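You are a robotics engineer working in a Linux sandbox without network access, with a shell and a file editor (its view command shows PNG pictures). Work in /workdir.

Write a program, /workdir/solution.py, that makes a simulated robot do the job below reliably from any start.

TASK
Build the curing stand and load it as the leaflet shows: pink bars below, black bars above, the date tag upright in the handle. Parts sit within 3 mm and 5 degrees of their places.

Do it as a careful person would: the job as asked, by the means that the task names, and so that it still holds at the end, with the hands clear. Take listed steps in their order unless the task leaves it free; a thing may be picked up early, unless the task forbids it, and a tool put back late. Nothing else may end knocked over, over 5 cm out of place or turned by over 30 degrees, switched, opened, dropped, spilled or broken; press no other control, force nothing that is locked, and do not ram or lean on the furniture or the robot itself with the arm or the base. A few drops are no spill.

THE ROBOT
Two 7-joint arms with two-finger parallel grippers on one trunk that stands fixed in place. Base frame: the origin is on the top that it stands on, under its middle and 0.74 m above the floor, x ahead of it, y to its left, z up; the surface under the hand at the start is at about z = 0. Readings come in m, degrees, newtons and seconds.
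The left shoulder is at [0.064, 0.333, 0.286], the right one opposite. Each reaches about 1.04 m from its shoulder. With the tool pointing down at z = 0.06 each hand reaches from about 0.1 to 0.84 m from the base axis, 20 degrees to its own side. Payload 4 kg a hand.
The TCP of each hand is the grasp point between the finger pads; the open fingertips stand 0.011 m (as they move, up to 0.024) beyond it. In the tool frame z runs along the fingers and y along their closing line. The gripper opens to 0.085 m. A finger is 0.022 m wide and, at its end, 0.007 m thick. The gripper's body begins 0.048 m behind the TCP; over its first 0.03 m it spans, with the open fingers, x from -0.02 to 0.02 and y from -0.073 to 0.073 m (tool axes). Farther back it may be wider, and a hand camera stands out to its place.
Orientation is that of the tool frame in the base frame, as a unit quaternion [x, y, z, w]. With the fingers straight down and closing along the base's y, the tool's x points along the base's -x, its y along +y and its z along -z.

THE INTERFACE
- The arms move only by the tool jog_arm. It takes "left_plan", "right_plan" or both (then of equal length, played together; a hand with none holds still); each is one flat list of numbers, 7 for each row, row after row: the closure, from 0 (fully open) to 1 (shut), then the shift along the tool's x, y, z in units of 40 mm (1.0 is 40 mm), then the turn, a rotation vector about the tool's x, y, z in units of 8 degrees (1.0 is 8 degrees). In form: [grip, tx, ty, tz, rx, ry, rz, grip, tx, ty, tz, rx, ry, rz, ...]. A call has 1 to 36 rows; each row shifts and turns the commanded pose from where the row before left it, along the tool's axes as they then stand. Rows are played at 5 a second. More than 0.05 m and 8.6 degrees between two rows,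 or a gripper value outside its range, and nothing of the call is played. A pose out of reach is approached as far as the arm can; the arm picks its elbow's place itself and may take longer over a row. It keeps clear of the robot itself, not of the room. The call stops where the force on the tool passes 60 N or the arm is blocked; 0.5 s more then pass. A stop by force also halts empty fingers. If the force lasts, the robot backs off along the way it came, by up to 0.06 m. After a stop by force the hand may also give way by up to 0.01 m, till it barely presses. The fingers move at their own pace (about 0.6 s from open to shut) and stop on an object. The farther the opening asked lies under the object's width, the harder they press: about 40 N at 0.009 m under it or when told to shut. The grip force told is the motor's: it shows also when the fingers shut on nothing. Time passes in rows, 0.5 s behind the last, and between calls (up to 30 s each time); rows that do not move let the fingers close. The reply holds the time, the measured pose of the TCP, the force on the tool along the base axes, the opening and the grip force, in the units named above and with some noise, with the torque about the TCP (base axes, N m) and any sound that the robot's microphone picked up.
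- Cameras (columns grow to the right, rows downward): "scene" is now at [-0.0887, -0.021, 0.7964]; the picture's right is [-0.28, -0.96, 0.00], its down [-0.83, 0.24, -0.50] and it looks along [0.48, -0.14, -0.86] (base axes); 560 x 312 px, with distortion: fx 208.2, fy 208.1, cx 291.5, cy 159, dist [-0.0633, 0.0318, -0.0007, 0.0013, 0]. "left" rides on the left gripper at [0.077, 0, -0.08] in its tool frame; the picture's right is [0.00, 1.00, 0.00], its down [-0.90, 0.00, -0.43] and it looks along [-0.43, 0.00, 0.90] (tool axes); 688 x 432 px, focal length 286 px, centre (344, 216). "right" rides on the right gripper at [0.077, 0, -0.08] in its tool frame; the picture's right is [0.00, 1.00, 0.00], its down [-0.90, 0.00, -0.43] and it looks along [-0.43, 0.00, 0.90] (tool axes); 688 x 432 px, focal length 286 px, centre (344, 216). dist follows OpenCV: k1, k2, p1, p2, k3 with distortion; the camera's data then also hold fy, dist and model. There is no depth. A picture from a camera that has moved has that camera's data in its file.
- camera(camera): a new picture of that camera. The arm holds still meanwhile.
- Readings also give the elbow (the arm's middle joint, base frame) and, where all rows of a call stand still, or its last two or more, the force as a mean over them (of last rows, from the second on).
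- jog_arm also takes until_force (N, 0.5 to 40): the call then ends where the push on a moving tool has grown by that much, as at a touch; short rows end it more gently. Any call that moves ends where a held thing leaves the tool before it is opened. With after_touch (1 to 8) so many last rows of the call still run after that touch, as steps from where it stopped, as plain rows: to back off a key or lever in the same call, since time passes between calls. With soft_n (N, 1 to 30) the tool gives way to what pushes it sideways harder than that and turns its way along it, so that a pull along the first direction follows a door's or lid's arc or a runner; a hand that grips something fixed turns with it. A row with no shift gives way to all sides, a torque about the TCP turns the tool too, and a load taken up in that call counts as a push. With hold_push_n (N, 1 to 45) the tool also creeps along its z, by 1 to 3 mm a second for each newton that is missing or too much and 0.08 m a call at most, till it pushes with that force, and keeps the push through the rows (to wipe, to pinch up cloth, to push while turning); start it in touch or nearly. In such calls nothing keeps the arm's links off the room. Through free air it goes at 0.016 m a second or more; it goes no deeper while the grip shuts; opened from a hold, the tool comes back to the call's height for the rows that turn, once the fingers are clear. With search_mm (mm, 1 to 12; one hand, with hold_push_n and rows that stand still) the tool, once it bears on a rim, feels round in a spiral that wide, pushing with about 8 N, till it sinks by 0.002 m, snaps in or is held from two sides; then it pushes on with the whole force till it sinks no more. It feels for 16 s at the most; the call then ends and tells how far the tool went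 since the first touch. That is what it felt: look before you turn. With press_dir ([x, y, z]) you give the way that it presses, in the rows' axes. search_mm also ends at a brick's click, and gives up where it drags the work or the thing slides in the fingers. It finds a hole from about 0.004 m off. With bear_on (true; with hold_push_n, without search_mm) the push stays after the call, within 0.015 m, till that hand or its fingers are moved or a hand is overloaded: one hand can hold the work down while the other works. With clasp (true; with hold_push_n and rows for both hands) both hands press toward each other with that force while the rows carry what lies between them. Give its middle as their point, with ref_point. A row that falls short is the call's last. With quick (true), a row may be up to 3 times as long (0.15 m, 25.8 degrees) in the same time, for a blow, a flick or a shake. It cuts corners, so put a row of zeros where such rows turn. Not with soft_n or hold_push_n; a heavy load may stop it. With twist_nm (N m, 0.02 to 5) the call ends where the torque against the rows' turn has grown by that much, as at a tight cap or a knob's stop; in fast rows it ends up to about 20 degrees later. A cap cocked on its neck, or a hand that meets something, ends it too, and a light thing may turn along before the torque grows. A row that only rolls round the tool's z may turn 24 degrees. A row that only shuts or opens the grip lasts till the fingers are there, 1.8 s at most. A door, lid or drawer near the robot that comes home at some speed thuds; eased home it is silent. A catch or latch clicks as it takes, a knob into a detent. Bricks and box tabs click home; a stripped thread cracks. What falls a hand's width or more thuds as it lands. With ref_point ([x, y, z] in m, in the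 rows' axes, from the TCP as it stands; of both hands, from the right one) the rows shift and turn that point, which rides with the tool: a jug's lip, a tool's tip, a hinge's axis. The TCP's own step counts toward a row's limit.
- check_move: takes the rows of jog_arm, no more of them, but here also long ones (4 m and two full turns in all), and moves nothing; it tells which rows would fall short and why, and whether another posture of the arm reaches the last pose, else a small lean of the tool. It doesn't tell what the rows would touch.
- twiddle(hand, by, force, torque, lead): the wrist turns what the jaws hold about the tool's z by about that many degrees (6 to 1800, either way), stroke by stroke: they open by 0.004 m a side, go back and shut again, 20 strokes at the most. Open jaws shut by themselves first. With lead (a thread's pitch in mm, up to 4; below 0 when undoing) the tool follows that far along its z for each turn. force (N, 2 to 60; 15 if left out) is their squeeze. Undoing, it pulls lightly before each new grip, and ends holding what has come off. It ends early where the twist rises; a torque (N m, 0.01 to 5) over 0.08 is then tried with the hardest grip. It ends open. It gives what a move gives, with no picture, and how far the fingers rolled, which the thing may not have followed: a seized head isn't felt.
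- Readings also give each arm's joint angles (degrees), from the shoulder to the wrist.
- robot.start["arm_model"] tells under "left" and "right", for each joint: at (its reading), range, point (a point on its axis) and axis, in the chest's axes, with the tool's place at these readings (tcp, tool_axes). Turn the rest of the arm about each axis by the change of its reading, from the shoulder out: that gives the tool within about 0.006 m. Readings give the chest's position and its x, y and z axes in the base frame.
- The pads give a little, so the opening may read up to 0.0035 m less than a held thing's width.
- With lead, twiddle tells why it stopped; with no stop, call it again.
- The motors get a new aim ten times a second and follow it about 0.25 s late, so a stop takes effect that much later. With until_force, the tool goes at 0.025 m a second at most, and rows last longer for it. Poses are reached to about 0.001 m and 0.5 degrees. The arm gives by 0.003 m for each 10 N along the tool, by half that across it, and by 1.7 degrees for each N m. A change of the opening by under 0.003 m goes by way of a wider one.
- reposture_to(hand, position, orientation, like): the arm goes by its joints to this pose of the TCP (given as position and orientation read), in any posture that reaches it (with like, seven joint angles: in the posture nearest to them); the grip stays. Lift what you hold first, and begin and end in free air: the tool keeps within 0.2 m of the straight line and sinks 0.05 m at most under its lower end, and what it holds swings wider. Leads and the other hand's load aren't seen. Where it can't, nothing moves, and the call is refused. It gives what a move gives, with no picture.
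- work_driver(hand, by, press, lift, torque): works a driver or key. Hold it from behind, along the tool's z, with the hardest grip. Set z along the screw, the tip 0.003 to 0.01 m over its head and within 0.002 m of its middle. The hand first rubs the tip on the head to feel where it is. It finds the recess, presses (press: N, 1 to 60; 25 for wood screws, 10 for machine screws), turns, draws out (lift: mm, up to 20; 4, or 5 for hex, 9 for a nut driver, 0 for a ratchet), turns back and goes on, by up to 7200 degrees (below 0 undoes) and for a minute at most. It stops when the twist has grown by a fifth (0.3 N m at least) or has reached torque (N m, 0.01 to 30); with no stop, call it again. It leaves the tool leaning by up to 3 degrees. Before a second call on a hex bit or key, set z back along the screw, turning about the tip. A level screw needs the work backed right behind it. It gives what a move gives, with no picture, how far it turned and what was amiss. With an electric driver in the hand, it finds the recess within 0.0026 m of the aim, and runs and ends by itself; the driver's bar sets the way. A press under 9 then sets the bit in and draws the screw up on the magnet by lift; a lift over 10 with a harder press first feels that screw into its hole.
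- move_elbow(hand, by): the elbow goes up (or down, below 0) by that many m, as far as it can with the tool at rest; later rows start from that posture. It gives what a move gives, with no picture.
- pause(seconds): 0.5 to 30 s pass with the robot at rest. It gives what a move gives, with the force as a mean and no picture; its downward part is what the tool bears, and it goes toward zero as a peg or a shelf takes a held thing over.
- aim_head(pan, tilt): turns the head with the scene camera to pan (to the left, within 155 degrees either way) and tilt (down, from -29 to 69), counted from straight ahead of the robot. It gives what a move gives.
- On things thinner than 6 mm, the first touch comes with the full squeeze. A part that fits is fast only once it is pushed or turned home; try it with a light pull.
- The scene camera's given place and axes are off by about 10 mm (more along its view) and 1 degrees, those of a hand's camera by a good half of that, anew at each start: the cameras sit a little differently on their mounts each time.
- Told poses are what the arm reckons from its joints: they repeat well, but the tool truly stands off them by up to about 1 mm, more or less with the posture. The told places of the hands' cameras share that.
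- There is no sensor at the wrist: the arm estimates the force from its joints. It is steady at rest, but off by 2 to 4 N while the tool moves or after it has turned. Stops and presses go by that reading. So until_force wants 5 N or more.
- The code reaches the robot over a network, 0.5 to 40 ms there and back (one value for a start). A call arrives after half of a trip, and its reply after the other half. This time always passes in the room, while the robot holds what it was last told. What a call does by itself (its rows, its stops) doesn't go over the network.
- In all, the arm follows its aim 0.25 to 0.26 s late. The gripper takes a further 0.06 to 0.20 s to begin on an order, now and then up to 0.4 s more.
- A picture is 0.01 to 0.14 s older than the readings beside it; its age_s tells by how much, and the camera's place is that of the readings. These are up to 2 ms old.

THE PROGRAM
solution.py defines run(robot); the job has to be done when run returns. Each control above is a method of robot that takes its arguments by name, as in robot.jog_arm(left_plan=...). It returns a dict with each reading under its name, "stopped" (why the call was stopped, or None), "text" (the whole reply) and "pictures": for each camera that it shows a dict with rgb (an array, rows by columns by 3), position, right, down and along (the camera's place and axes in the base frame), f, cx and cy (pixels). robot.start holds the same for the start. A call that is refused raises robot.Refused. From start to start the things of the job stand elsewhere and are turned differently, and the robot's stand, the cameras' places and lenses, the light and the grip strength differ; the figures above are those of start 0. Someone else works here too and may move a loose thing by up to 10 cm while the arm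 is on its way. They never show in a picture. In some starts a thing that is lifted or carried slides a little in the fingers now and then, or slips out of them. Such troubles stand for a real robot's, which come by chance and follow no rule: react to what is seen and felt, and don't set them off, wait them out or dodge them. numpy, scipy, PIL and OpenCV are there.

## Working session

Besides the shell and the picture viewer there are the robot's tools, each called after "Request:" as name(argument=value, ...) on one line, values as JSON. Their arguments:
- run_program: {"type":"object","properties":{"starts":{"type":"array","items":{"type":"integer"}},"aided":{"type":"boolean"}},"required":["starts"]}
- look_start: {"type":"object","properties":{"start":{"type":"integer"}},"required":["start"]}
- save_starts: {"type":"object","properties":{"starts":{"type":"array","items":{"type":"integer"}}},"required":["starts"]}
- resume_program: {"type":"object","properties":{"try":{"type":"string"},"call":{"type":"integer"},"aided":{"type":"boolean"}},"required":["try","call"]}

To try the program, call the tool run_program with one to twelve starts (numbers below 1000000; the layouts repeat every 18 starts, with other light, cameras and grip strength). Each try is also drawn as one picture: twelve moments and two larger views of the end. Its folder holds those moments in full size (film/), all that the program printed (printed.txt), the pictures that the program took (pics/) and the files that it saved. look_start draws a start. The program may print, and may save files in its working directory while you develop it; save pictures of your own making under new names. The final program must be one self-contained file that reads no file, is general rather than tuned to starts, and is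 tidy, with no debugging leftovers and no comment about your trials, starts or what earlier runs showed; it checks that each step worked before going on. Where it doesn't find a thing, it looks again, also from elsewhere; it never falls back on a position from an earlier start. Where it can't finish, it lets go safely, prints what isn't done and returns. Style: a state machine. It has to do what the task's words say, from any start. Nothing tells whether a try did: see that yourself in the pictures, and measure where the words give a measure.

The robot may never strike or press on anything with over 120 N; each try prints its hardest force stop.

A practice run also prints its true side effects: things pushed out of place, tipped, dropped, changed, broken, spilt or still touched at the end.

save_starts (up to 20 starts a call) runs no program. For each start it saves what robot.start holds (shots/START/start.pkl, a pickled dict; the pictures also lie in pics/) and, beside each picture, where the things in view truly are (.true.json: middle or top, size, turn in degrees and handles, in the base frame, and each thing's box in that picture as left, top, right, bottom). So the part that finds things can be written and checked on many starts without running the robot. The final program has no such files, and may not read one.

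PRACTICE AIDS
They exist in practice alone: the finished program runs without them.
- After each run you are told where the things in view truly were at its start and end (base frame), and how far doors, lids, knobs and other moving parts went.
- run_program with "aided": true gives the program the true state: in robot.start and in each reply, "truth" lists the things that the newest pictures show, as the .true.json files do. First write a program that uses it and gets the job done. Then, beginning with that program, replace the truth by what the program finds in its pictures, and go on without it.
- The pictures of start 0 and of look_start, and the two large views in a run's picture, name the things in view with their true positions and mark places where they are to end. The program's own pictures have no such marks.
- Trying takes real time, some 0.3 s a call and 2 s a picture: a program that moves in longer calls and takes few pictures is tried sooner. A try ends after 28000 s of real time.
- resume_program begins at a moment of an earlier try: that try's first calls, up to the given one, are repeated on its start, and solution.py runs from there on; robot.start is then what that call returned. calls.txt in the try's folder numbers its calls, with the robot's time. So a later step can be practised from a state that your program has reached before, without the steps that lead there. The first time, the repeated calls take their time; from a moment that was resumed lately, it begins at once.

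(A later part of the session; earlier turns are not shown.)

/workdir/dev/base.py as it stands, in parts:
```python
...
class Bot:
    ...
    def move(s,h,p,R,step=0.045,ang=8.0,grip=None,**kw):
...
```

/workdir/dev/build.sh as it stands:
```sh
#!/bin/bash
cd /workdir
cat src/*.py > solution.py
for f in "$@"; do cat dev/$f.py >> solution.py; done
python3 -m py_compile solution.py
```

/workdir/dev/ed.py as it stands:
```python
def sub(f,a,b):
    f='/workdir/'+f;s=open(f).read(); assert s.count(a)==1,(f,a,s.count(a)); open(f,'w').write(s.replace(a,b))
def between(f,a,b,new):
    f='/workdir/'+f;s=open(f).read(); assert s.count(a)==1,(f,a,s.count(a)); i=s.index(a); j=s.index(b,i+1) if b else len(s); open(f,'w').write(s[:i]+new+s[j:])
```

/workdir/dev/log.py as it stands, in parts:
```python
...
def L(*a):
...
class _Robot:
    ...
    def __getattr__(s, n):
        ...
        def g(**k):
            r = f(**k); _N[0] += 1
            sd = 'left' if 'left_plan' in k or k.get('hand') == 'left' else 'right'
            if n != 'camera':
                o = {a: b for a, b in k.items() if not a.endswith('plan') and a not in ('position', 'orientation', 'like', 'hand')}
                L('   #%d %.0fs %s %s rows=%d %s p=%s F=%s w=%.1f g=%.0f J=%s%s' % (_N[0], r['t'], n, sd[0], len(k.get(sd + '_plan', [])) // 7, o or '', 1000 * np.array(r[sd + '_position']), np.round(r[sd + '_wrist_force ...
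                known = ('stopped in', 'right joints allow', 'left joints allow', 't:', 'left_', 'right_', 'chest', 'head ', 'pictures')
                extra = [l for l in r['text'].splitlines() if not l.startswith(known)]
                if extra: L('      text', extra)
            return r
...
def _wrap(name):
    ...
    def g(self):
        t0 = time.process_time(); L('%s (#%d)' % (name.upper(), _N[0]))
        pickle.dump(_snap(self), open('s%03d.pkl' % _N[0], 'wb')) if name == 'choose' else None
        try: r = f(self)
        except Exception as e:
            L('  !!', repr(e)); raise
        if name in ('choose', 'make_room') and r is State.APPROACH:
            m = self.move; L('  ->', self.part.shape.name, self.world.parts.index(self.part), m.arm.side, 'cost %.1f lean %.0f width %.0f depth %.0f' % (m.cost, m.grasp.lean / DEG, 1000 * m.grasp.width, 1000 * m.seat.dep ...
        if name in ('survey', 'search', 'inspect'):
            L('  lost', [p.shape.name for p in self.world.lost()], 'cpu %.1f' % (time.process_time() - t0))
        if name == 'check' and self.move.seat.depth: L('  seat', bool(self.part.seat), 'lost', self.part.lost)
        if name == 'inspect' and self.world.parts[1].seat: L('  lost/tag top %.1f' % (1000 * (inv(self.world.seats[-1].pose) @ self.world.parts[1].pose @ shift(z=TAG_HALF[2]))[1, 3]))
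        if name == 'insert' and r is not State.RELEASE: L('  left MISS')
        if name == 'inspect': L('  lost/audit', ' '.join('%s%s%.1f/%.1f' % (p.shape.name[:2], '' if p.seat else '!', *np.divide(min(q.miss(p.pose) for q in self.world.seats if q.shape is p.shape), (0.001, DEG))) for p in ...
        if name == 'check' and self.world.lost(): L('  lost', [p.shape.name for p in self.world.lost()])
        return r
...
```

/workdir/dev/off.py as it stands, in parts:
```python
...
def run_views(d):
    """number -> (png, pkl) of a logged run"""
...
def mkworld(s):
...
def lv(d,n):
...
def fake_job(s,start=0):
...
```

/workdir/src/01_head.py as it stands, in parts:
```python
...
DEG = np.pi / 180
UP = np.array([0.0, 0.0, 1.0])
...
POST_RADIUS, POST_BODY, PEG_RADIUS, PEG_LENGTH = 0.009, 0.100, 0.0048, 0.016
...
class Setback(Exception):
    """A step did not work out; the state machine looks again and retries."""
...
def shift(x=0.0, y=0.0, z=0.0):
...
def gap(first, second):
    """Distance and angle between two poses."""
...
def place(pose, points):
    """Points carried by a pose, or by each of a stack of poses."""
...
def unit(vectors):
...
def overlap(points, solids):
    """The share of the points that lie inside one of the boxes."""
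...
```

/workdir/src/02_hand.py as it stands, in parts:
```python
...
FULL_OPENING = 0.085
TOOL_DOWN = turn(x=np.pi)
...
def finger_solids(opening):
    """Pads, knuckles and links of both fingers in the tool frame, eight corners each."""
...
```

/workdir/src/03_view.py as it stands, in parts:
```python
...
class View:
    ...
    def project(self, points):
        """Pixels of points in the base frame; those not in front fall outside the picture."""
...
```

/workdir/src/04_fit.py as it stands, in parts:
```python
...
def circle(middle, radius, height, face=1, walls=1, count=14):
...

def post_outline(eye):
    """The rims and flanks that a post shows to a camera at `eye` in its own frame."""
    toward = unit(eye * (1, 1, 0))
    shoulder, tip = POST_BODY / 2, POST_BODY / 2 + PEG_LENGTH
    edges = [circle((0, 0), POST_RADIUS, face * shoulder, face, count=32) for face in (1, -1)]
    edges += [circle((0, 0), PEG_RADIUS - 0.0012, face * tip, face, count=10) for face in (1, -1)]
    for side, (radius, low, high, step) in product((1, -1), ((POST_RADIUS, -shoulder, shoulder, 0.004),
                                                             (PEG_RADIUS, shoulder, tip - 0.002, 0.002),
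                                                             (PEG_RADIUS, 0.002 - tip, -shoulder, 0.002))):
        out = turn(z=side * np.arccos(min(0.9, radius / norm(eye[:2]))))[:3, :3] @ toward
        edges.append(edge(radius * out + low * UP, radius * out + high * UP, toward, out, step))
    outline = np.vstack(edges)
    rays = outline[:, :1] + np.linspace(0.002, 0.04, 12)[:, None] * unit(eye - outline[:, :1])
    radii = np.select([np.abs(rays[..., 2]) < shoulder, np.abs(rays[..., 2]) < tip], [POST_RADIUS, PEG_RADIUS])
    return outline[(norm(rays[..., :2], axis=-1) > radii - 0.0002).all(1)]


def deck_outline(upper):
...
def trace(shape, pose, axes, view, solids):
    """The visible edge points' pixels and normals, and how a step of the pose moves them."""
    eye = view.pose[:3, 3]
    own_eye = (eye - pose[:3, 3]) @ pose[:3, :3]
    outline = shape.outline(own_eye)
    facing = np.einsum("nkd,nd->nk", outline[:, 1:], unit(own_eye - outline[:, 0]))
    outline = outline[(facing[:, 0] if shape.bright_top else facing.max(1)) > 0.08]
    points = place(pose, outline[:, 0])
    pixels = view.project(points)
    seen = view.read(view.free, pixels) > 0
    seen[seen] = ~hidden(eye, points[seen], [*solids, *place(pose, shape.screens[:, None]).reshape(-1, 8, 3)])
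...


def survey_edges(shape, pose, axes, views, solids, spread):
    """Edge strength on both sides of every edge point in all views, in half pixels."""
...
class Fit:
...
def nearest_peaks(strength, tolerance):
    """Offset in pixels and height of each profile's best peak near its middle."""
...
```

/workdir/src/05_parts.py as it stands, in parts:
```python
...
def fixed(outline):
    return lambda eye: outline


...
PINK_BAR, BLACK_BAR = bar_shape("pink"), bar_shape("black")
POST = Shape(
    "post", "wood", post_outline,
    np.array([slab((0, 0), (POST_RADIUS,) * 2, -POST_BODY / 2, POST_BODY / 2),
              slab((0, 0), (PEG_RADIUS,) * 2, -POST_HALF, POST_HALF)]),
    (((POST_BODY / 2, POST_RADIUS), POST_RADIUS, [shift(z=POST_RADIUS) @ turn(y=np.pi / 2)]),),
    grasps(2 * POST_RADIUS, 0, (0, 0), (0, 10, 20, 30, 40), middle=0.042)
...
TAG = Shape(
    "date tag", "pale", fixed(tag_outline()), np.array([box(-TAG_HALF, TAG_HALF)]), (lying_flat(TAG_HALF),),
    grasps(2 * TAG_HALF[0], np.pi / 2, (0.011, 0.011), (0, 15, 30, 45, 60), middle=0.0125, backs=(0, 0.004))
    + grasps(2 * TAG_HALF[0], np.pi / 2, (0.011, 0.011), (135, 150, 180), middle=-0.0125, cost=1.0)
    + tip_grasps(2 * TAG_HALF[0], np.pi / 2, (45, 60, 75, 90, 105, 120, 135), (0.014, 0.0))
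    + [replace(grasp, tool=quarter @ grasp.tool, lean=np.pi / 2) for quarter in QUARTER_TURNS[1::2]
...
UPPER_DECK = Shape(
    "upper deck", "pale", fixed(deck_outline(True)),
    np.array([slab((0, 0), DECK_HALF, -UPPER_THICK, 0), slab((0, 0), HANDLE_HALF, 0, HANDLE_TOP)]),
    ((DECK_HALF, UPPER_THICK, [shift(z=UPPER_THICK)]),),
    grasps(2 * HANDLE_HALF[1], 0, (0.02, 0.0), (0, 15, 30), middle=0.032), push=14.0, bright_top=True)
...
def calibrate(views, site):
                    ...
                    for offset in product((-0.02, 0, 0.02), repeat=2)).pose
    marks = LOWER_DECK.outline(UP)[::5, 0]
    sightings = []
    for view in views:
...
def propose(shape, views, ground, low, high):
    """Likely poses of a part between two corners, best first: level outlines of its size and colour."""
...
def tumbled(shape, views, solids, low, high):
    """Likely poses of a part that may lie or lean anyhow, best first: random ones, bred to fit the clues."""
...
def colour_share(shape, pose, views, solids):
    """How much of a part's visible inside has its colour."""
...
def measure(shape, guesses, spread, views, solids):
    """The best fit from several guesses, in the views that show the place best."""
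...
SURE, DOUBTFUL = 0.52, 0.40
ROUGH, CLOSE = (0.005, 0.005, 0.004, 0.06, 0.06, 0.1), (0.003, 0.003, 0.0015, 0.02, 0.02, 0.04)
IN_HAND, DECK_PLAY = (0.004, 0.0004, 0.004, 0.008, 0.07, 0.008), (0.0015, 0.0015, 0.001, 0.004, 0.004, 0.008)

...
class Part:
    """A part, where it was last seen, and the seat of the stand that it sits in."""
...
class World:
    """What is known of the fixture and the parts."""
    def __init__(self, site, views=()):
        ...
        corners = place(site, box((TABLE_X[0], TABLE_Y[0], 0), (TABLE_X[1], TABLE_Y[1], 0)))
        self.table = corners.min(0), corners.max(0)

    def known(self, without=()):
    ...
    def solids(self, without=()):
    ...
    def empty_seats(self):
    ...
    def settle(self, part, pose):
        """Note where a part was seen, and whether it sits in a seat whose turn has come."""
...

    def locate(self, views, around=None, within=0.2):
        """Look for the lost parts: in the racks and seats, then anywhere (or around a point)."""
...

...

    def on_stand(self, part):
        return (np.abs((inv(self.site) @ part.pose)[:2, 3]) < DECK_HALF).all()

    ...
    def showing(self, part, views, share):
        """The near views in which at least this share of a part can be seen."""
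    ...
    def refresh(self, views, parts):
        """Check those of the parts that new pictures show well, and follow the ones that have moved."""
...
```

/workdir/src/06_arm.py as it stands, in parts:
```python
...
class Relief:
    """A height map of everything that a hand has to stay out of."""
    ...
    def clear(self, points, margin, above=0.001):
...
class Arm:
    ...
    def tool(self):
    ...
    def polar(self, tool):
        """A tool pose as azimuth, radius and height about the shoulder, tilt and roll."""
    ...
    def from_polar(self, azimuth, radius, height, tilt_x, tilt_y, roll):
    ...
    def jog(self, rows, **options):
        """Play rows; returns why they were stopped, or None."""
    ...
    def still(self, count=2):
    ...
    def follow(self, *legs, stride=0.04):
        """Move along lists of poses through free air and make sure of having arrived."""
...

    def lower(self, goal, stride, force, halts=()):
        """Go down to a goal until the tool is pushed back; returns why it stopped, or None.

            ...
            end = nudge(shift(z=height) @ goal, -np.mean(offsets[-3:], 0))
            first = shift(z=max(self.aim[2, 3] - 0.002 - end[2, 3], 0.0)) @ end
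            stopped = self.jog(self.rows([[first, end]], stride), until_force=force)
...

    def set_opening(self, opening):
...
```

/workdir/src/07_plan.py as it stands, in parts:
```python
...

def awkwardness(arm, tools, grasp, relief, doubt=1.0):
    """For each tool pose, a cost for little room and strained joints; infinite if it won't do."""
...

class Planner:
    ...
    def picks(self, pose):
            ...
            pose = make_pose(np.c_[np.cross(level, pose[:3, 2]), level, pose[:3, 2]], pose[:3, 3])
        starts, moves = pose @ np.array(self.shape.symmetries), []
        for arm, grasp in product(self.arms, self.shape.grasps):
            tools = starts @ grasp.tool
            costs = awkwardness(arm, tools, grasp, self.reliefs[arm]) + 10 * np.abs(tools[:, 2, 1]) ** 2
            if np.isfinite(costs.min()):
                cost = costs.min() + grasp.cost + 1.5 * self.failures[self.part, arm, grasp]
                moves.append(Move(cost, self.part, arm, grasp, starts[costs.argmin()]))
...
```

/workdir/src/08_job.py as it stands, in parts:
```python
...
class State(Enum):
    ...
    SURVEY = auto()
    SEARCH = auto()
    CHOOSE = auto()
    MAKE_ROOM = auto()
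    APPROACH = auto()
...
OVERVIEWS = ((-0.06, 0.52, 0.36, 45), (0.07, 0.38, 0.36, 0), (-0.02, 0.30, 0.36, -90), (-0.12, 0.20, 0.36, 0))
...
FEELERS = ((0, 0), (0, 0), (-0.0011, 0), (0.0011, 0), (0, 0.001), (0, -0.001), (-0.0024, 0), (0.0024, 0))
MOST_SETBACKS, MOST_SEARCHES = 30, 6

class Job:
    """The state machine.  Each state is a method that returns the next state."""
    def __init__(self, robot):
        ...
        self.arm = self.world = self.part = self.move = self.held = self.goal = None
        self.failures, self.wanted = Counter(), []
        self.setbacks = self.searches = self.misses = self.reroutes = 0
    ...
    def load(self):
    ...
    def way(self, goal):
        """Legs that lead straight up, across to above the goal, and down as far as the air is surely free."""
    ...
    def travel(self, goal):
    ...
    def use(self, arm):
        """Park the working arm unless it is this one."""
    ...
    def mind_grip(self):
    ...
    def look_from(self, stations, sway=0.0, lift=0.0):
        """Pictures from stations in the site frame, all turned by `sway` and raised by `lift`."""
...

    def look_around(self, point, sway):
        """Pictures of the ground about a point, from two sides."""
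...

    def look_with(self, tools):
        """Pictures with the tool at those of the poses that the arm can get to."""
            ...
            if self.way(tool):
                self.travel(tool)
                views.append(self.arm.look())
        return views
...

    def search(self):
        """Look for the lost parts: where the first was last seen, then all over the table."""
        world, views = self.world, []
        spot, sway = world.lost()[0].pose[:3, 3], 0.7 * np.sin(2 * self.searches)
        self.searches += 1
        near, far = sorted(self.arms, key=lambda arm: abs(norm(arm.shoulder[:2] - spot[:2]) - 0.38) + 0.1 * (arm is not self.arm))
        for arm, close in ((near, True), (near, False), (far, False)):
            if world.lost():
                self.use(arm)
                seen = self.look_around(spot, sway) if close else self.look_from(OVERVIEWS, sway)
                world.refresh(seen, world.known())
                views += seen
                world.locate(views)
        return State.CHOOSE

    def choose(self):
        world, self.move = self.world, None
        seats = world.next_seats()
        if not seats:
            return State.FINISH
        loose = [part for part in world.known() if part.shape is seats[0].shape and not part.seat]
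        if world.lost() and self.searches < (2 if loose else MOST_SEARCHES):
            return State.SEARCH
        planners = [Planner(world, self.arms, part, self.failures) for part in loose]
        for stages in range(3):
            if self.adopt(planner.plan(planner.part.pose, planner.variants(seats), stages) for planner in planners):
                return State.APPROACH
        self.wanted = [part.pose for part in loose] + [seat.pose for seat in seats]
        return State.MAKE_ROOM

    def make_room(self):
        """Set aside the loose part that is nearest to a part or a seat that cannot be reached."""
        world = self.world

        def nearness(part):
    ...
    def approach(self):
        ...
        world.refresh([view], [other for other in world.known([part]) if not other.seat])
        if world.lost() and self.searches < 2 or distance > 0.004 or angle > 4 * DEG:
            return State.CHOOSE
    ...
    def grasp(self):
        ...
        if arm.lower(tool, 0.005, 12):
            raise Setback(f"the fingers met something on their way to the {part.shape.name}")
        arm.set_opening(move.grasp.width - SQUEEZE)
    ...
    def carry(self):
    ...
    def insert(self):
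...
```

```bash
cd /workdir/dev; cat > t_x.py <<'E'
from off import *
import off
d='023_start30'
def resid(v,pose,solids):
    eye=v.pose[:3,3]
    e=survey_edges(POST,pose,np.eye(3),[v],solids,np.zeros(6))
    px,n,_=trace(POST,pose,np.eye(3),v,solids)
    o,p=nearest_peaks(e[1],1.0)
    return px,n,o,p
sets={'lying':([lv(d,n)[0] for n in (224,226)],mkworld(lv(d,226)[1]),None),'close':([lv(d,250)[0]],mkworld(lv(d,250)[1]),11),'check':([lv(d,271)[0]],mkworld(lv(d,271)[1]),11)}
for dd in ('023_start27','023_start31','023_start32','023_start34'):
    ns=[n for n in run_views(dd) if lv(dd,n)[1] and lv(dd,n)[1]['part'] in (2,5,8,11) and lv(dd,n)[1]['held'] is None][:4] if 0 else []
p0=mkworld(lv(d,250)[1]).parts[11].pose
for name,(vs,w,k) in sets.items():
    pose=w.parts[k].pose if k else p0;sol=w.solids([w.parts[11]])
    out=[]
    for dr in (0,0.0003,0.0006,0.0009):
        off.POST_RADIUS=0.009-dr;off.PEG_RADIUS=0.0048-dr
        out.append('%.2f'%measure(POST,[pose],CLOSE,vs,sol).support)
    off.POST_RADIUS=0.009;off.PEG_RADIUS=0.0048
    f=measure(POST,[pose],CLOSE,vs,sol)
    print(name,out)
    v=vs[0];px,n,o,p=resid(v,f.pose,sol)
    ax=unit(np.diff(v.project(place(f.pose,np.array([[0,0,-.05],[0,0,.05]]))),axis=0)[0]);c=v.project(f.pose[:3,3])
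    t=(px-c)@ax;L=norm(v.project(place(f.pose,np.array([[0,0,.05]])))[0]-c)
    flank=np.abs(n@ax)<0.3;side=np.sign(n@np.array([-ax[1],ax[0]]))
    for nm,m in (('flank+',flank&(side>0)&(np.abs(t)<0.9*L)),('flank-',flank&(side<0)&(np.abs(t)<0.9*L)),('pegs',flank&(np.abs(t)>=0.9*L)),('rims',~flank)):
        if m.any(): print('   ',nm,m.sum(),'off %.2f sd %.2f peak %.2f'%(o[m].mean(),o[m].std(),p[m].mean()))
E
python t_x.py; grep -h "fit post" ../runs/023_start{27,31,32,34}/log.txt | grep -o "s=0.[0-9]*" | sort | uniq -c | awk '{printf "%s:%s ",$2,$1}'
```

```text
lying ['0.52', '0.57', '0.67', '0.73']
    flank+ 21 off -1.91 sd 0.12 peak 0.90
    flank- 22 off -0.17 sd 0.06 peak 0.85
    pegs 34 off -0.52 sd 1.10 peak 0.86
    rims 53 off -0.41 sd 0.87 peak 0.78
close ['0.60', '0.76', '0.79', '0.68']
    flank+ 24 off -1.29 sd 0.21 peak 0.89
    flank- 24 off -0.14 sd 0.15 peak 0.81
    pegs 28 off -0.69 sd 0.87 peak 0.81
    rims 36 off -0.07 sd 0.30 peak 0.82
check ['0.52', '0.54', '0.55', '0.57']
    flank+ 22 off 0.04 sd 0.33 peak 0.89
    flank- 22 off -0.31 sd 1.84 peak 0.82
    pegs 20 off 0.51 sd 1.69 peak 0.83
    rims 18 off -0.31 sd 0.59 peak 0.77
s=0.55:1 s=0.58:1 s=0.59:1 s=0.61:1 s=0.63:3 s=0.64:3 s=0.65:1 s=0.66:2 s=0.67:5 s=0.68:4 s=0.69:9 s=0.70:7 s=0.71:11 s=0.72:15 s=0.73:16 s=0.74:11 s=0.75:12 s=0.76:11 s=0.77:9 s=0.78:10 s=0.79:5 s=0.80:4 s=0.81:4 s=0.82:2 s=0.83:5 s=0.84:1 s=0.87:1 
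```

```bash
cd /workdir/dev; python - <<'E'
from ed import *
f='src/04_fit.py'
sub(f,'''def post_outline(eye):
    """The rims and flanks that a post shows to a camera at `eye` in its own frame."""
    toward = unit(eye * (1, 1, 0))
''','''def post_outline(eye, up):
    """The rims and flanks that a post shows to a camera at `eye`; shade makes a lying one look thinner."""
    toward, shade = unit(eye * (1, 1, 0)), 0.0007 * norm(up[:2])
''')
sub(f,'''circle((0, 0), POST_RADIUS, face * shoulder''','''circle((0, 0), POST_RADIUS - shade, face * shoulder''')
sub(f,'''((POST_RADIUS, -shoulder, shoulder, 0.004),
                                                             (PEG_RADIUS, shoulder, tip - 0.002, 0.002),
                                                             (PEG_RADIUS, 0.002 - tip, -shoulder, 0.002))):''','''((POST_RADIUS - shade, -shoulder, shoulder, 0.004),
                                                             (PEG_RADIUS - shade, shoulder, tip - 0.002, 0.002),
                                                             (PEG_RADIUS - shade, 0.002 - tip, -shoulder, 0.002))):''')
sub(f,'> radii - 0.0002).all(1)]','> radii - shade - 0.0002).all(1)]')
sub(f,'outline = shape.outline(own_eye)','outline = shape.outline(own_eye, pose[2, :3])')
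f='src/05_parts.py'
sub(f,'return lambda eye: outline','return lambda eye, up: outline')
sub(f,'LOWER_DECK.outline(UP)[::5, 0]','deck_outline(False)[::5, 0]')
sub(f,'''IN_HAND, DECK_PLAY =''','''TUMBLED = (0.006, 0.006, 0.006, 0.13, 0.13, 0.13)
IN_HAND, DECK_PLAY =''')
sub(f,'''        self.table = corners.min(0), corners.max(0)
''','''        self.table, self.examined = (corners.min(0), corners.max(0)), []
''')
between(f,'''    def locate(self''','''    def on_stand(''','''    def recognise(self, shape, found):
        """Take a fit for the lost part of its kind that was last seen nearest to it."""
        lost = [part for part in self.lost() if part.shape is shape]
        self.settle(min(lost, key=lambda part: gap(part.pose, found.pose)[0]), found.pose)

    def lost_shapes(self):
        return [shape for shape in (UPPER_DECK, POST, TAG, PINK_BAR, BLACK_BAR)
                if any(part.shape is shape for part in self.lost())]

    def weigh(self, shape, guesses, spread, views):
        """A fit for a lost part, with less support if it lacks the colour, floats or lies within other things."""
        solids = self.solids()
        if overlap(place(guesses[0], shape.core), solids) > 0.4:
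            return Fit(guesses[0])
        found = measure(shape, guesses, spread, views, solids)
        if shape.tint and (spread is not CLOSE or shape in (PINK_BAR, BLACK_BAR)):
            found.support *= min(1.0, colour_share(shape, found.pose, views, solids) / 0.4)
        points = place(found.pose, shape.points)
        grounded = points[:, 2].min() > -0.006 and not Relief(solids).clear(points, 0.004, 0.006)
        found.support *= grounded and found.count > 25 and overlap(place(found.pose, shape.core), solids) < 0.3
        return found

    def locate(self, views):
        """Look for the lost parts in the racks and seats, and for bars and deck also on level ground."""
        for shape in self.lost_shapes():
            for guesses, spread in self.candidates(shape, views):
                found = self.weigh(shape, guesses, spread, views)
                if found.support > SURE:
                    self.recognise(shape, found)
                if shape not in self.lost_shapes():
                    break

    def candidates(self, shape, views):
        for seat in self.racks + self.empty_seats():
            if seat.shape is shape and not seat.host.lost and (seat.host is self.lower or self.upper.seat):
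                if shape is not UPPER_DECK or sum(part.shape is POST and bool(part.seat) for part in self.parts) == 4:
                    yield [seat.pose], CLOSE
        if shape not in (POST, TAG):
            plate = [] if self.upper.lost else carry(self.upper.pose, UPPER_DECK.solids[:1])
            for _, guesses in propose(shape, views, Relief(self.fixtures[:2] + plate), *self.table)[:24]:
                yield guesses, ROUGH

    def suspect(self, shape, views):
        """The likeliest pose of a lost part that may have tumbled, or None; new places come first."""
        def merit(found):
            return (found.support - 0.1 * sum(gap(pose, found.pose)[0] < 0.012 for pose in self.examined)
                    - 0.15 * (len(self.showing(Part(shape, found.pose), views, 0.5)) < 2))

        found = max((self.weigh(shape, pose @ np.array(shape.lookalikes), TUMBLED, views)
                     for pose in tumbled(shape, views, self.solids(), *self.table)), key=merit)
        return found.pose if merit(found) > DOUBTFUL else None

''')
f='src/08_job.py'
sub(f,'''    SEARCH = auto()
''','''    SEARCH = auto()
    EXAMINE = auto()
''')
sub(f,'MOST_SETBACKS, MOST_SEARCHES = 30, 6','MOST_SETBACKS, FEW_SEARCHES, MOST_SEARCHES = 30, 3, 12')
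sub(f,'self.failures, self.wanted = Counter(), []','self.failures, self.wanted, self.views = Counter(), [], []')
between(f,'''    def look_around(''','''    def look_with(''','''    def look_around(self, point, height, sway=0.0):
        """Pictures of a point from three sides, with the tool at a height over the table."""
        azimuth, radius = self.arm.polar(shift(*point) @ TOOL_DOWN)[:2]
        azimuth, radius = np.clip(azimuth, -100 * DEG, 100 * DEG), np.clip(radius, 0.25, 0.58)
        return self.look_with([self.arm.from_polar(azimuth, radius, height, 0, 0, roll + sway) for roll in (-1.8, 0, 1.8)])

    def handiest(self, point):
        """The arms, the one that is better placed for a point first."""
        return sorted(self.arms, key=lambda arm: abs(norm(arm.shoulder[:2] - point[:2]) - 0.38) + 0.1 * (arm is not self.arm))

''')
between(f,'''    def search(self):''','''    def choose(self):''','''    def search(self):
        """Look for the lost parts: where the first was last seen, then over both halves of the table."""
        world, (lap, stage) = self.world, divmod(self.searches, 3)
        spot, sway = world.lost()[0].pose[:3, 3], 0.6 * np.sin(2 * lap)
        self.searches += 1
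        if stage == 0:
            self.use(self.handiest(spot)[0])
            self.views, seen = [], self.look_around(spot, 0.25, sway)
        else:
            self.use(self.handiest(spot)[0] if stage == 1 else next(arm for arm in self.arms if arm is not self.arm))
            seen = self.look_from(OVERVIEWS, sway)
        self.views += seen
        world.refresh(seen, world.known())
        if self.views:
            world.locate(self.views)
        return State.EXAMINE if world.lost() and self.views else State.CHOOSE

    def examine(self):
        """Take a close look wherever the pictures hint at a lost part that has tumbled."""
        world = self.world
        for shape in [part.shape for part in world.lost()]:
            pose = world.suspect(shape, self.views)
            if pose is not None:
                world.examined.append(pose)
                self.use(self.handiest(pose[:3, 3])[0])
                views = self.look_around(pose[:3, 3], pose[2, 3] + 0.14, 0.3)
                found = world.weigh(shape, pose @ np.array(shape.lookalikes), TUMBLED, views)
                if found.support > SURE:
                    world.recognise(shape, found)
                world.refresh(views, world.known())
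                self.views += views
        return State.CHOOSE

''')
sub(f,'self.searches < (2 if loose else MOST_SEARCHES)','self.searches < (FEW_SEARCHES if loose else MOST_SEARCHES)')
sub(f,'if world.lost() and self.searches < 2 or','if world.lost() and self.searches < FEW_SEARCHES or')
between(f,'''        self.travel(tool)
        arm.set_opening(opening)''','''            raise Setback(f"the fingers met''','''        tips, slant = place(tool, np.vstack(finger_solids(opening)))[:, 2].min(), way_out(tool)
        depth = max(place(move.start, part.shape.points)[:, 2].max() - tips, 0.0) + 0.008
        entry = shift(*slant * depth / slant[2]) @ tool
        self.travel(entry)
        arm.set_opening(opening)
        arm.follow([entry], stride=0.02)
        if arm.lower(tool, 0.005, 12, slant=slant):
''')
f='src/06_arm.py'
sub(f,'''    def lower(self, goal, stride, force, halts=()):
        """Go down to a goal until''','''    def lower(self, goal, stride, force, halts=(), slant=UP):
        """Go down a slant to a goal until''')
sub(f,'first = shift(z=max(self.aim[2, 3] - 0.002 - end[2, 3], 0.0)) @ end','first = shift(*slant / slant[2] * max(self.aim[2, 3] - 0.002 - end[2, 3], 0.0)) @ end')
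f='src/07_plan.py'
sub(f,'''def awkwardness(''','''def way_out(tools):
    """The steepest direction in which open fingers can leave a part without brushing it."""
    closing = tools[..., :3, 1]
    return unit(UP - closing[..., 2:] * closing)


def awkwardness(''')
sub(f,'''            costs = awkwardness(arm, tools, grasp, self.reliefs[arm]) + 10 * np.abs(tools[:, 2, 1]) ** 2
            if np.isfinite(costs.min()):
                cost = costs.min() + grasp.cost''','''            tilts = np.abs(tools[:, 2, 1])
            costs = np.where(tilts < 0.8, awkwardness(arm, tools, grasp, self.reliefs[arm]) + 10 * tilts ** 2, np.inf)
            for _ in range(2 if tilts[costs.argmin()] > 0.1 else 0):
                tools[:, :3, 3] += 0.025 * way_out(tools)
                costs[np.isinf(awkwardness(arm, tools, grasp, self.reliefs[arm]))] = np.inf
            if np.isfinite(costs.min()):
                cost = costs.min() + burden + grasp.cost''')
sub(f,'''        starts, moves = pose @ np.array(self.shape.symmetries), []
''','''        starts, moves = pose @ np.array(self.shape.symmetries), []
        burden = 40 * overlap(place(shift(z=0.02) @ pose, self.shape.points), self.solids)
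''')
E
grep -n "cat src" build.sh; python - <<'E'
import json
print(json.dumps(json.load(open('/workdir/shots/0/pics/000_scene.true.json'))['things'][5])[:600])
E
cat h_miss.py | head -30
```

```text
3:cat src/*.py > solution.py
{"name": "rose soap", "centre": [0.356, 0.377, 0.042], "size": [0.075, 0.028, 0.083], "yaw": -85.0, "tilt": 0, "foot_top_z": [0.0, 0.083], "box": [152, 175, 181, 194]}

FEELERS = ((0.0022, 0), (-0.0022, 0), (0, 0.002), (0, -0.002), (0, 0), (0, 0), (-0.0011, 0), (0.0011, 0))
```

```bash
cd /workdir; cat > dev/h_drop.py <<'E'

# ---- dev: let go of parts on the way
import json
_R = [None]; _DROPS = Counter(); _TRUTH = [None]
_ODDS = {'pink bar': (0.5, 1), 'post': (0.6, 1), 'upper deck': (0.6, 1), 'black bar': (0.6, 1), 'date tag': (1.0, 2)}
_carry = Job.carry
def _dropping(self):
    if _R[0] is None: _R[0] = np.random.default_rng(int(1e6 * abs(self.world.site[0, 3])) % 100000)
    rng = _R[0]; odds, most = _ODDS[self.part.shape.name]
    _DROPS[self.part] += 1
    seat = self.move.seat
    if _DROPS[self.part] <= most and rng.random() < odds:
        legs = self.way(shift(z=seat.depth + 0.025) @ seat.pose @ inv(self.held))
        if legs:
            rows = [list(r) for r in self.arm.rows(legs)]
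            k = int(rng.integers(2, max(len(rows) - 3, 3))); rows = rows[:k + 3]
            self.arm.closure = float(np.clip(1 - (self.move.grasp.width + 0.012) / FULL_OPENING, 0, 1))
            for r in rows[k:]: r[0] = self.arm.closure
            self.arm.jog(rows + self.arm.still(2))
            L('  !! DROP', self.part.shape.name, 'at', np.round(1000 * self.arm.tool()[:3, 3]), '#%d' % _N[0])
            self.mind_grip()
    return _carry(self)
Job.carry = _dropping
_print = print
def print(*a, **k):
    if 'file' in k or 'slipped out' not in str(a): _print(*a, **k)
E
python - <<'E'
import sys; sys.path.insert(0,'dev')
from ed import *
sub('dev/log.py',"""            if n != 'camera':""","""            if n == 'camera' and r.get('truth'): pickle.dump(r['truth'], open('t%03d.pkl' % _N[0], 'wb'))
            if n != 'camera':""")
sub('dev/log.py',"if name in ('survey', 'search', 'inspect'):","if name in ('survey', 'search', 'inspect', 'examine'):")
open('dev/log.py','a').write('''_sus = World.suspect
def _susl(self, shape, views):
    p = _sus(self, shape, views); L('  !! suspect', shape.name, '#%d' % _N[0], None if p is None else np.round(1000 * p[:3, 3])); return p
World.suspect = _susl
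_rec = World.recognise
def _recl(self, shape, found):
    if _JOB[0].surveyed: L('  !! found', shape.name, '%.2f' % found.support, np.round(1000 * found.pose[:3, 3]), 'up', np.round(found.pose[2, :3], 2))
    _rec(self, shape, found)
World.recognise = _recl
''')
E
sed -i "s/|lost \\\\\['|lost\/tag)|^(SEARCH|MAKE_ROOM)/|lost\/tag)|^(MAKE_ROOM)/" dev/brief.sh; cat > dev/brief.sh <<'E'
#!/bin/bash
# short account of runs: only what was out of the ordinary, and the last audit
for d in "$@"; do echo "== $d"
grep -E "^  (->.* depth 0 |!!|left MISS|lost/tag)|^(MAKE_ROOM|SEARCH)|seat False|Error|File " $d/log.txt | grep -v "slipped out" | sed "s/ cpu.*//; s/  */ /g; s/ !! //; s/Setback('the .* arm was stopped.*left the tool.*/SLIP/; s/\[ /[/g; s/\. / /g; s/\.\]/]/g; s/SEARCH (\(.*\))/S\1/" | cut -c1-130 | awk '/^(S#|suspect|found| left MISS)/{printf " | %s",$0;next}{printf "\n%s",$0}'; echo
grep "lost/audit" $d/log.txt | tail -1
done
E
cd dev; cat > t_x.py <<'E'
from off import *
CASES=(('023_start33',BLACK_BAR,(0.324,0.25,0.038),414),('023_start21',TAG,(0.249,-0.055,0.032),431),('023_start30',POST,(0.365,-0.2,0.018),222),('022_start21',BLACK_BAR,(0.443,-0.007,0.177),416))
for d,shape,pt,n0 in CASES:
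    ns=[n for n in run_views(d) if n>n0][:6]
    vs=[lv(d,n)[0] for n in ns];s=lv(d,ns[-1])[1];j=fake_job(s,int(d[-2:]));w=j.world
    if d=='022_start21': w.upper.lost=False
    t0=time.time();w.locate(vs);p=w.suspect(shape,vs);print(d,'%.0fs'%(time.time()-t0),None if p is None else 1000*norm(p[:3,3]-pt))
    f=w.weigh(shape,p@np.array(shape.lookalikes),TUMBLED,vs);w.recognise(shape,f);print('  ',f.support,f.pose[2,:3],[q.shape.name for q in w.lost()])
    r=j.choose();m=j.move;print('  ',r,m and (m.part.shape.name,m.arm.side,m.cost,m.grasp.lean/DEG,m.grasp.width,m.seat.depth,(m.start@m.grasp.tool)[2,:3]))
E
python t_x.py; cd ..; dev/build.sh log h_drop
```

```text
023_start33 15s 1.0276616257520532
   0.795131861323105 [0.42 0.91 0.01] []
   State.APPROACH ('black bar', 'left', np.float64(7.252577751612863), np.float64(105.0), np.float64(0.075), 0.0, array([-0.24,  0.42, -0.88]))
023_start21 11s 2.422281014885729
   0.5913730779495032 [ 0.06 -0.08  0.99] []
   State.APPROACH ('date tag', 'left', np.float64(0.09467988367137498), np.float64(0.0), np.float64(0.05), 0.012, array([ 0.08, -0.06, -0.99]))
023_start30 9s 1.1563241632477486
   0.6906190720783002 [-0.21  0.98 -0.  ] []
   State.APPROACH ('post', 'right', np.float64(6.653806472708658), np.float64(75.0), 0.018, 0.016, array([ 0.26, -0.  , -0.97]))
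022_start21 11s 1.3622755166788316
   0.6554887105446734 [0.   0.74 0.67] ['black bar']
   State.SEARCH None
```

Request:
run_program(starts=[4,8,12,15], aided=true)

```text
start 4: the program ran to its end; ended at 1838 s after 894 calls; force stops 0; side effects: cs bar3 was dropped, not set down; cs bar1 was dropped, not set down; cs deck was dropped, not set down; cs bar7 was dropped, not set down; cs bar0 was dropped, not set down; cs bar6 was dropped, not set down; picture: runs/024_start4/film.png
truly, at the start (base frame, m): upper deck middle [0.209, 0.061, 0.035], turned 53.0 degrees; post middle [0.322, 0.285, 0.077], turned -90.0 degrees; post middle [0.322, 0.35, 0.077], turned -90.0 degrees; post middle [0.322, -0.145, 0.077], turned -90.0 degrees; post middle [0.322, -0.21, 0.077], turned -90.0 degrees; rose soap middle [0.259, 0.282, 0.051], turned -2.0 degrees; rose soap middle [0.341, -0.351, 0.051], turned 92.0 degrees; rose soap middle [0.404, 0.357, 0.051], turned 20.0 degrees; rose soap middle [0.122, -0.196, 0.042], turned -64.0 degrees; charcoal soap middle [0.257, -0.302, 0.051], turned 107.0 degrees; charcoal soap middle [0.242, 0.387, 0.051], turned -54.0 degrees; charcoal soap middle [0.4, -0.297, 0.051], turned 77.0 degrees; charcoal soap middle [0.34, 0.432, 0.051], turned 14.0 degrees; date tag middle [0.25, -0.177, 0.036], turned -90.0 degrees; lower deck middle [0.442, 0.07, 0.021], turned -90.0 degrees; leaflet middle [0.632, 0.07, 0.133], turned -90.0 degrees
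truly, at the end (base frame, m): upper deck middle [0.443, 0.07, 0.159], turned 90.0 degrees; post middle [0.399, -0.065, 0.083], turned -74.0 degrees; post middle [0.399, 0.205, 0.083], turned 180.0 degrees; post middle [0.485, -0.065, 0.083], turned -60.0 degrees; rose soap middle [0.442, 0.165, 0.069], turned 0.0 degrees; rose soap middle [0.442, -0.025, 0.069], turned -180.0 degrees; rose soap middle [0.442, 0.024, 0.069], turned 0.0 degrees; rose soap middle [0.442, 0.115, 0.069], turned -180.0 degrees; charcoal soap middle [0.443, 0.116, 0.181], turned -180.0 degrees; charcoal soap middle [0.444, 0.025, 0.181], turned -180.0 degrees; charcoal soap middle [0.444, -0.024, 0.181], turned -180.0 degrees; charcoal soap middle [0.444, 0.166, 0.181], turned -180.0 degrees; date tag middle [0.306, 0.029, 0.011], turned -53.0 degrees; washcloth middle [0.306, -0.803, 0.02], its own corners [[0.313, -0.807, 0.003], [0.36, -0.908, 0.003], [0.207, -0.781, 0.003], [0.35, -0.662, 0.004]], 32% lying open; slat middle [0.147, -0.715, 0.009], turned -92.0 degrees
align: the post has slid too far in the fingers
reroute: had to put the post down
found no way to take a date tag to its place
not in place: 1 x date tag

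start 8: the program ran to its end; ended at 1382 s after 520 calls; force stops 0; side effects: cs bar0 on the floor; cs bar1 was dropped, not set down; cs bar0 was dropped, not set down; picture: runs/024_start8/film.png
truly, at the start (base frame, m): upper deck middle [0.202, -0.037, 0.034], turned 65.0 degrees; post middle [0.322, 0.185, 0.077], turned -90.0 degrees; post middle [0.322, 0.25, 0.077], turned -90.0 degrees; post middle [0.322, -0.245, 0.077], turned -90.0 degrees; post middle [0.322, -0.31, 0.077], turned -90.0 degrees; rose soap middle [0.303, 0.359, 0.051], turned -88.0 degrees; rose soap middle [0.285, -0.25, 0.051], turned -92.0 degrees; rose soap middle [0.483, 0.28, 0.051], turned -177.0 degrees; rose soap middle [0.32, -0.412, 0.051], turned -161.0 degrees; charcoal soap middle [0.509, -0.377, 0.051], turned 44.0 degrees; charcoal soap middle [0.241, 0.165, 0.051], turned 164.0 degrees; charcoal soap middle [0.396, -0.293, 0.051], turned 10.0 degrees; charcoal soap middle [0.391, 0.358, 0.051], turned 126.0 degrees; date tag middle [0.25, -0.277, 0.036], turned -90.0 degrees; leaflet middle [0.632, -0.03, 0.133], turned -90.0 degrees; lower deck middle [0.442, -0.03, 0.021], turned -90.0 degrees
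truly, at the end (base frame, m): upper deck middle [0.202, -0.037, 0.034], turned 65.0 degrees; post middle [0.321, 0.185, 0.077], turned -91.0 degrees; post middle [0.322, 0.25, 0.077], turned -90.0 degrees; post middle [0.322, -0.245, 0.077], turned -90.0 degrees; post middle [0.322, -0.31, 0.077], turned -90.0 degrees; rose soap middle [0.442, -0.075, 0.069], turned 0.0 degrees; rose soap middle [0.442, 0.015, 0.069], turned 180.0 degrees; rose soap middle [0.442, -0.125, 0.069], turned 180.0 degrees; charcoal soap middle [0.509, -0.377, 0.051], turned 44.0 degrees; charcoal soap middle [0.241, 0.165, 0.051], turned 164.0 degrees; charcoal soap middle [0.396, -0.293, 0.051], turned 10.0 degrees; charcoal soap middle [0.391, 0.358, 0.051], turned 126.0 degrees; date tag middle [0.247, -0.277, 0.035], turned -90.0 degrees; slat middle [0.147, -0.815, 0.009], turned -92.0 degrees; washcloth middle [0.306, -0.903, 0.02], its own corners [[0.314, -0.907, 0.003], [0.36, -1.008, 0.003], [0.207, -0.881, 0.003], [0.35, -0.762, 0.004]], 32% lying open
carry: the left arm was stopped: stopped in row 35 (left hand): the held thing left the tool; the commanded pose is now the measured one
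found no way to take a pink bar to its place
not in place: 1 x pink bar, 4 x post, 1 x upper deck, 4 x black bar, 1 x date tag

start 12: the program ran to its end; ended at 1236 s after 550 calls; force stops 0; side effects: cs deck was dropped, not set down; cs bar1 was dropped, not set down; cs bar2 was dropped, not set down; picture: runs/024_start12/film.png
truly, at the start (base frame, m): upper deck middle [0.254, -0.003, 0.035], turned 87.0 degrees; post middle [0.322, 0.185, 0.077], turned -90.0 degrees; post middle [0.322, 0.25, 0.077], turned -90.0 degrees; post middle [0.322, -0.245, 0.077], turned -90.0 degrees; post middle [0.322, -0.31, 0.077], turned -90.0 degrees; rose soap middle [0.234, 0.239, 0.051], turned -37.0 degrees; rose soap middle [0.437, -0.235, 0.051], turned 0.0 degrees; rose soap middle [0.419, 0.204, 0.051], turned 169.0 degrees; rose soap middle [0.307, -0.392, 0.051], turned -151.0 degrees; charcoal soap middle [0.395, -0.404, 0.051], turned -94.0 degrees; charcoal soap middle [0.361, 0.29, 0.051], turned 178.0 degrees; charcoal soap middle [0.61, -0.393, 0.042], turned -91.0 degrees; charcoal soap middle [0.401, 0.364, 0.051], turned 79.0 degrees; date tag middle [0.25, -0.277, 0.036], turned -90.0 degrees; leaflet middle [0.632, -0.03, 0.133], turned -90.0 degrees; lower deck middle [0.442, -0.03, 0.021], turned -90.0 degrees
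truly, at the end (base frame, m): upper deck middle [0.276, -0.051, 0.035], turned 91.0 degrees; post middle [0.485, 0.106, 0.083], turned -163.0 degrees; post middle [0.399, -0.165, 0.083], turned 16.0 degrees; post middle [0.485, -0.165, 0.083], turned -32.0 degrees; post middle [0.399, 0.105, 0.083], turned -45.0 degrees; rose soap middle [0.442, 0.015, 0.069], turned -180.0 degrees; rose soap middle [0.443, -0.125, 0.069], turned -180.0 degrees; rose soap middle [0.442, 0.065, 0.069], turned 0.0 degrees; rose soap middle [0.442, -0.075, 0.069], turned -180.0 degrees; charcoal soap middle [0.395, -0.404, 0.051], turned -94.0 degrees; charcoal soap middle [0.361, 0.29, 0.051], turned 178.0 degrees; charcoal soap middle [0.61, -0.393, 0.042], turned -91.0 degrees; charcoal soap middle [0.401, 0.364, 0.051], turned 79.0 degrees; date tag middle [0.25, -0.277, 0.036], turned -90.0 degrees; slat middle [0.147, -0.815, 0.009], turned -92.0 degrees; washcloth middle [0.306, -0.903, 0.02], its own corners [[0.314, -0.907, 0.003], [0.36, -1.008, 0.003], [0.207, -0.881, 0.003], [0.35, -0.762, 0.004]], 32% lying open
found no way to take a upper deck to its place
not in place: 1 x upper deck, 4 x black bar, 1 x date tag

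start 15: the program ran to its end; ended at 815 s after 404 calls; force stops 0; side effects: none; picture: runs/024_start15/film.png
truly, at the start (base frame, m): upper deck middle [0.236, 0.015, 0.035], turned 88.0 degrees; post middle [0.322, 0.285, 0.077], turned -90.0 degrees; post middle [0.322, 0.35, 0.077], turned -90.0 degrees; post middle [0.322, -0.145, 0.077], turned -90.0 degrees; post middle [0.322, -0.21, 0.077], turned -90.0 degrees; rose soap middle [0.559, 0.586, 0.042], turned 104.0 degrees; rose soap middle [0.539, -0.239, 0.042], turned 86.0 degrees; rose soap middle [0.476, 0.268, 0.051], turned 167.0 degrees; rose soap middle [0.105, -0.199, 0.042], turned 131.0 degrees; charcoal soap middle [0.427, -0.216, 0.051], turned 128.0 degrees; charcoal soap middle [0.227, 0.327, 0.051], turned -123.0 degrees; charcoal soap middle [0.361, -0.346, 0.051], turned 115.0 degrees; charcoal soap middle [0.358, 0.468, 0.051], turned -99.0 degrees; date tag middle [0.25, -0.177, 0.036], turned -90.0 degrees; leaflet middle [0.632, 0.07, 0.133], turned -90.0 degrees; lower deck middle [0.442, 0.07, 0.021], turned -90.0 degrees
truly, at the end (base frame, m): upper deck middle [0.235, 0.015, 0.035], turned 88.0 degrees; post middle [0.399, 0.205, 0.083], turned -150.0 degrees; post middle [0.488, 0.242, 0.018], turned -128.0 degrees; post middle [0.485, -0.065, 0.083], turned 150.0 degrees; post middle [0.399, -0.065, 0.083], turned 106.0 degrees; rose soap middle [0.442, 0.166, 0.069], turned 0.0 degrees; rose soap middle [0.443, -0.024, 0.069], turned -180.0 degrees; rose soap middle [0.442, 0.115, 0.069], turned -180.0 degrees; rose soap middle [0.442, 0.025, 0.069], turned -180.0 degrees; charcoal soap middle [0.427, -0.216, 0.051], turned 128.0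 degrees; charcoal soap middle [0.227, 0.327, 0.051], turned -123.0 degrees; charcoal soap middle [0.361, -0.346, 0.051], turned 115.0 degrees; charcoal soap middle [0.358, 0.468, 0.051], turned -99.0 degrees; date tag middle [0.25, -0.177, 0.036], turned -90.0 degrees; washcloth middle [0.306, -0.803, 0.02], its own corners [[0.313, -0.807, 0.003], [0.36, -0.908, 0.003], [0.207, -0.781, 0.003], [0.35, -0.662, 0.004]], 32% lying open; slat middle [0.147, -0.715, 0.009], turned -92.0 degrees
grasp: the right arm was stopped: stopped in row 6 (right hand): the held thing left the tool; the commanded pose is now the measured one
found no way to take a post to its place
not in place: 1 x post, 1 x upper deck, 4 x black bar, 1 x date tag
```

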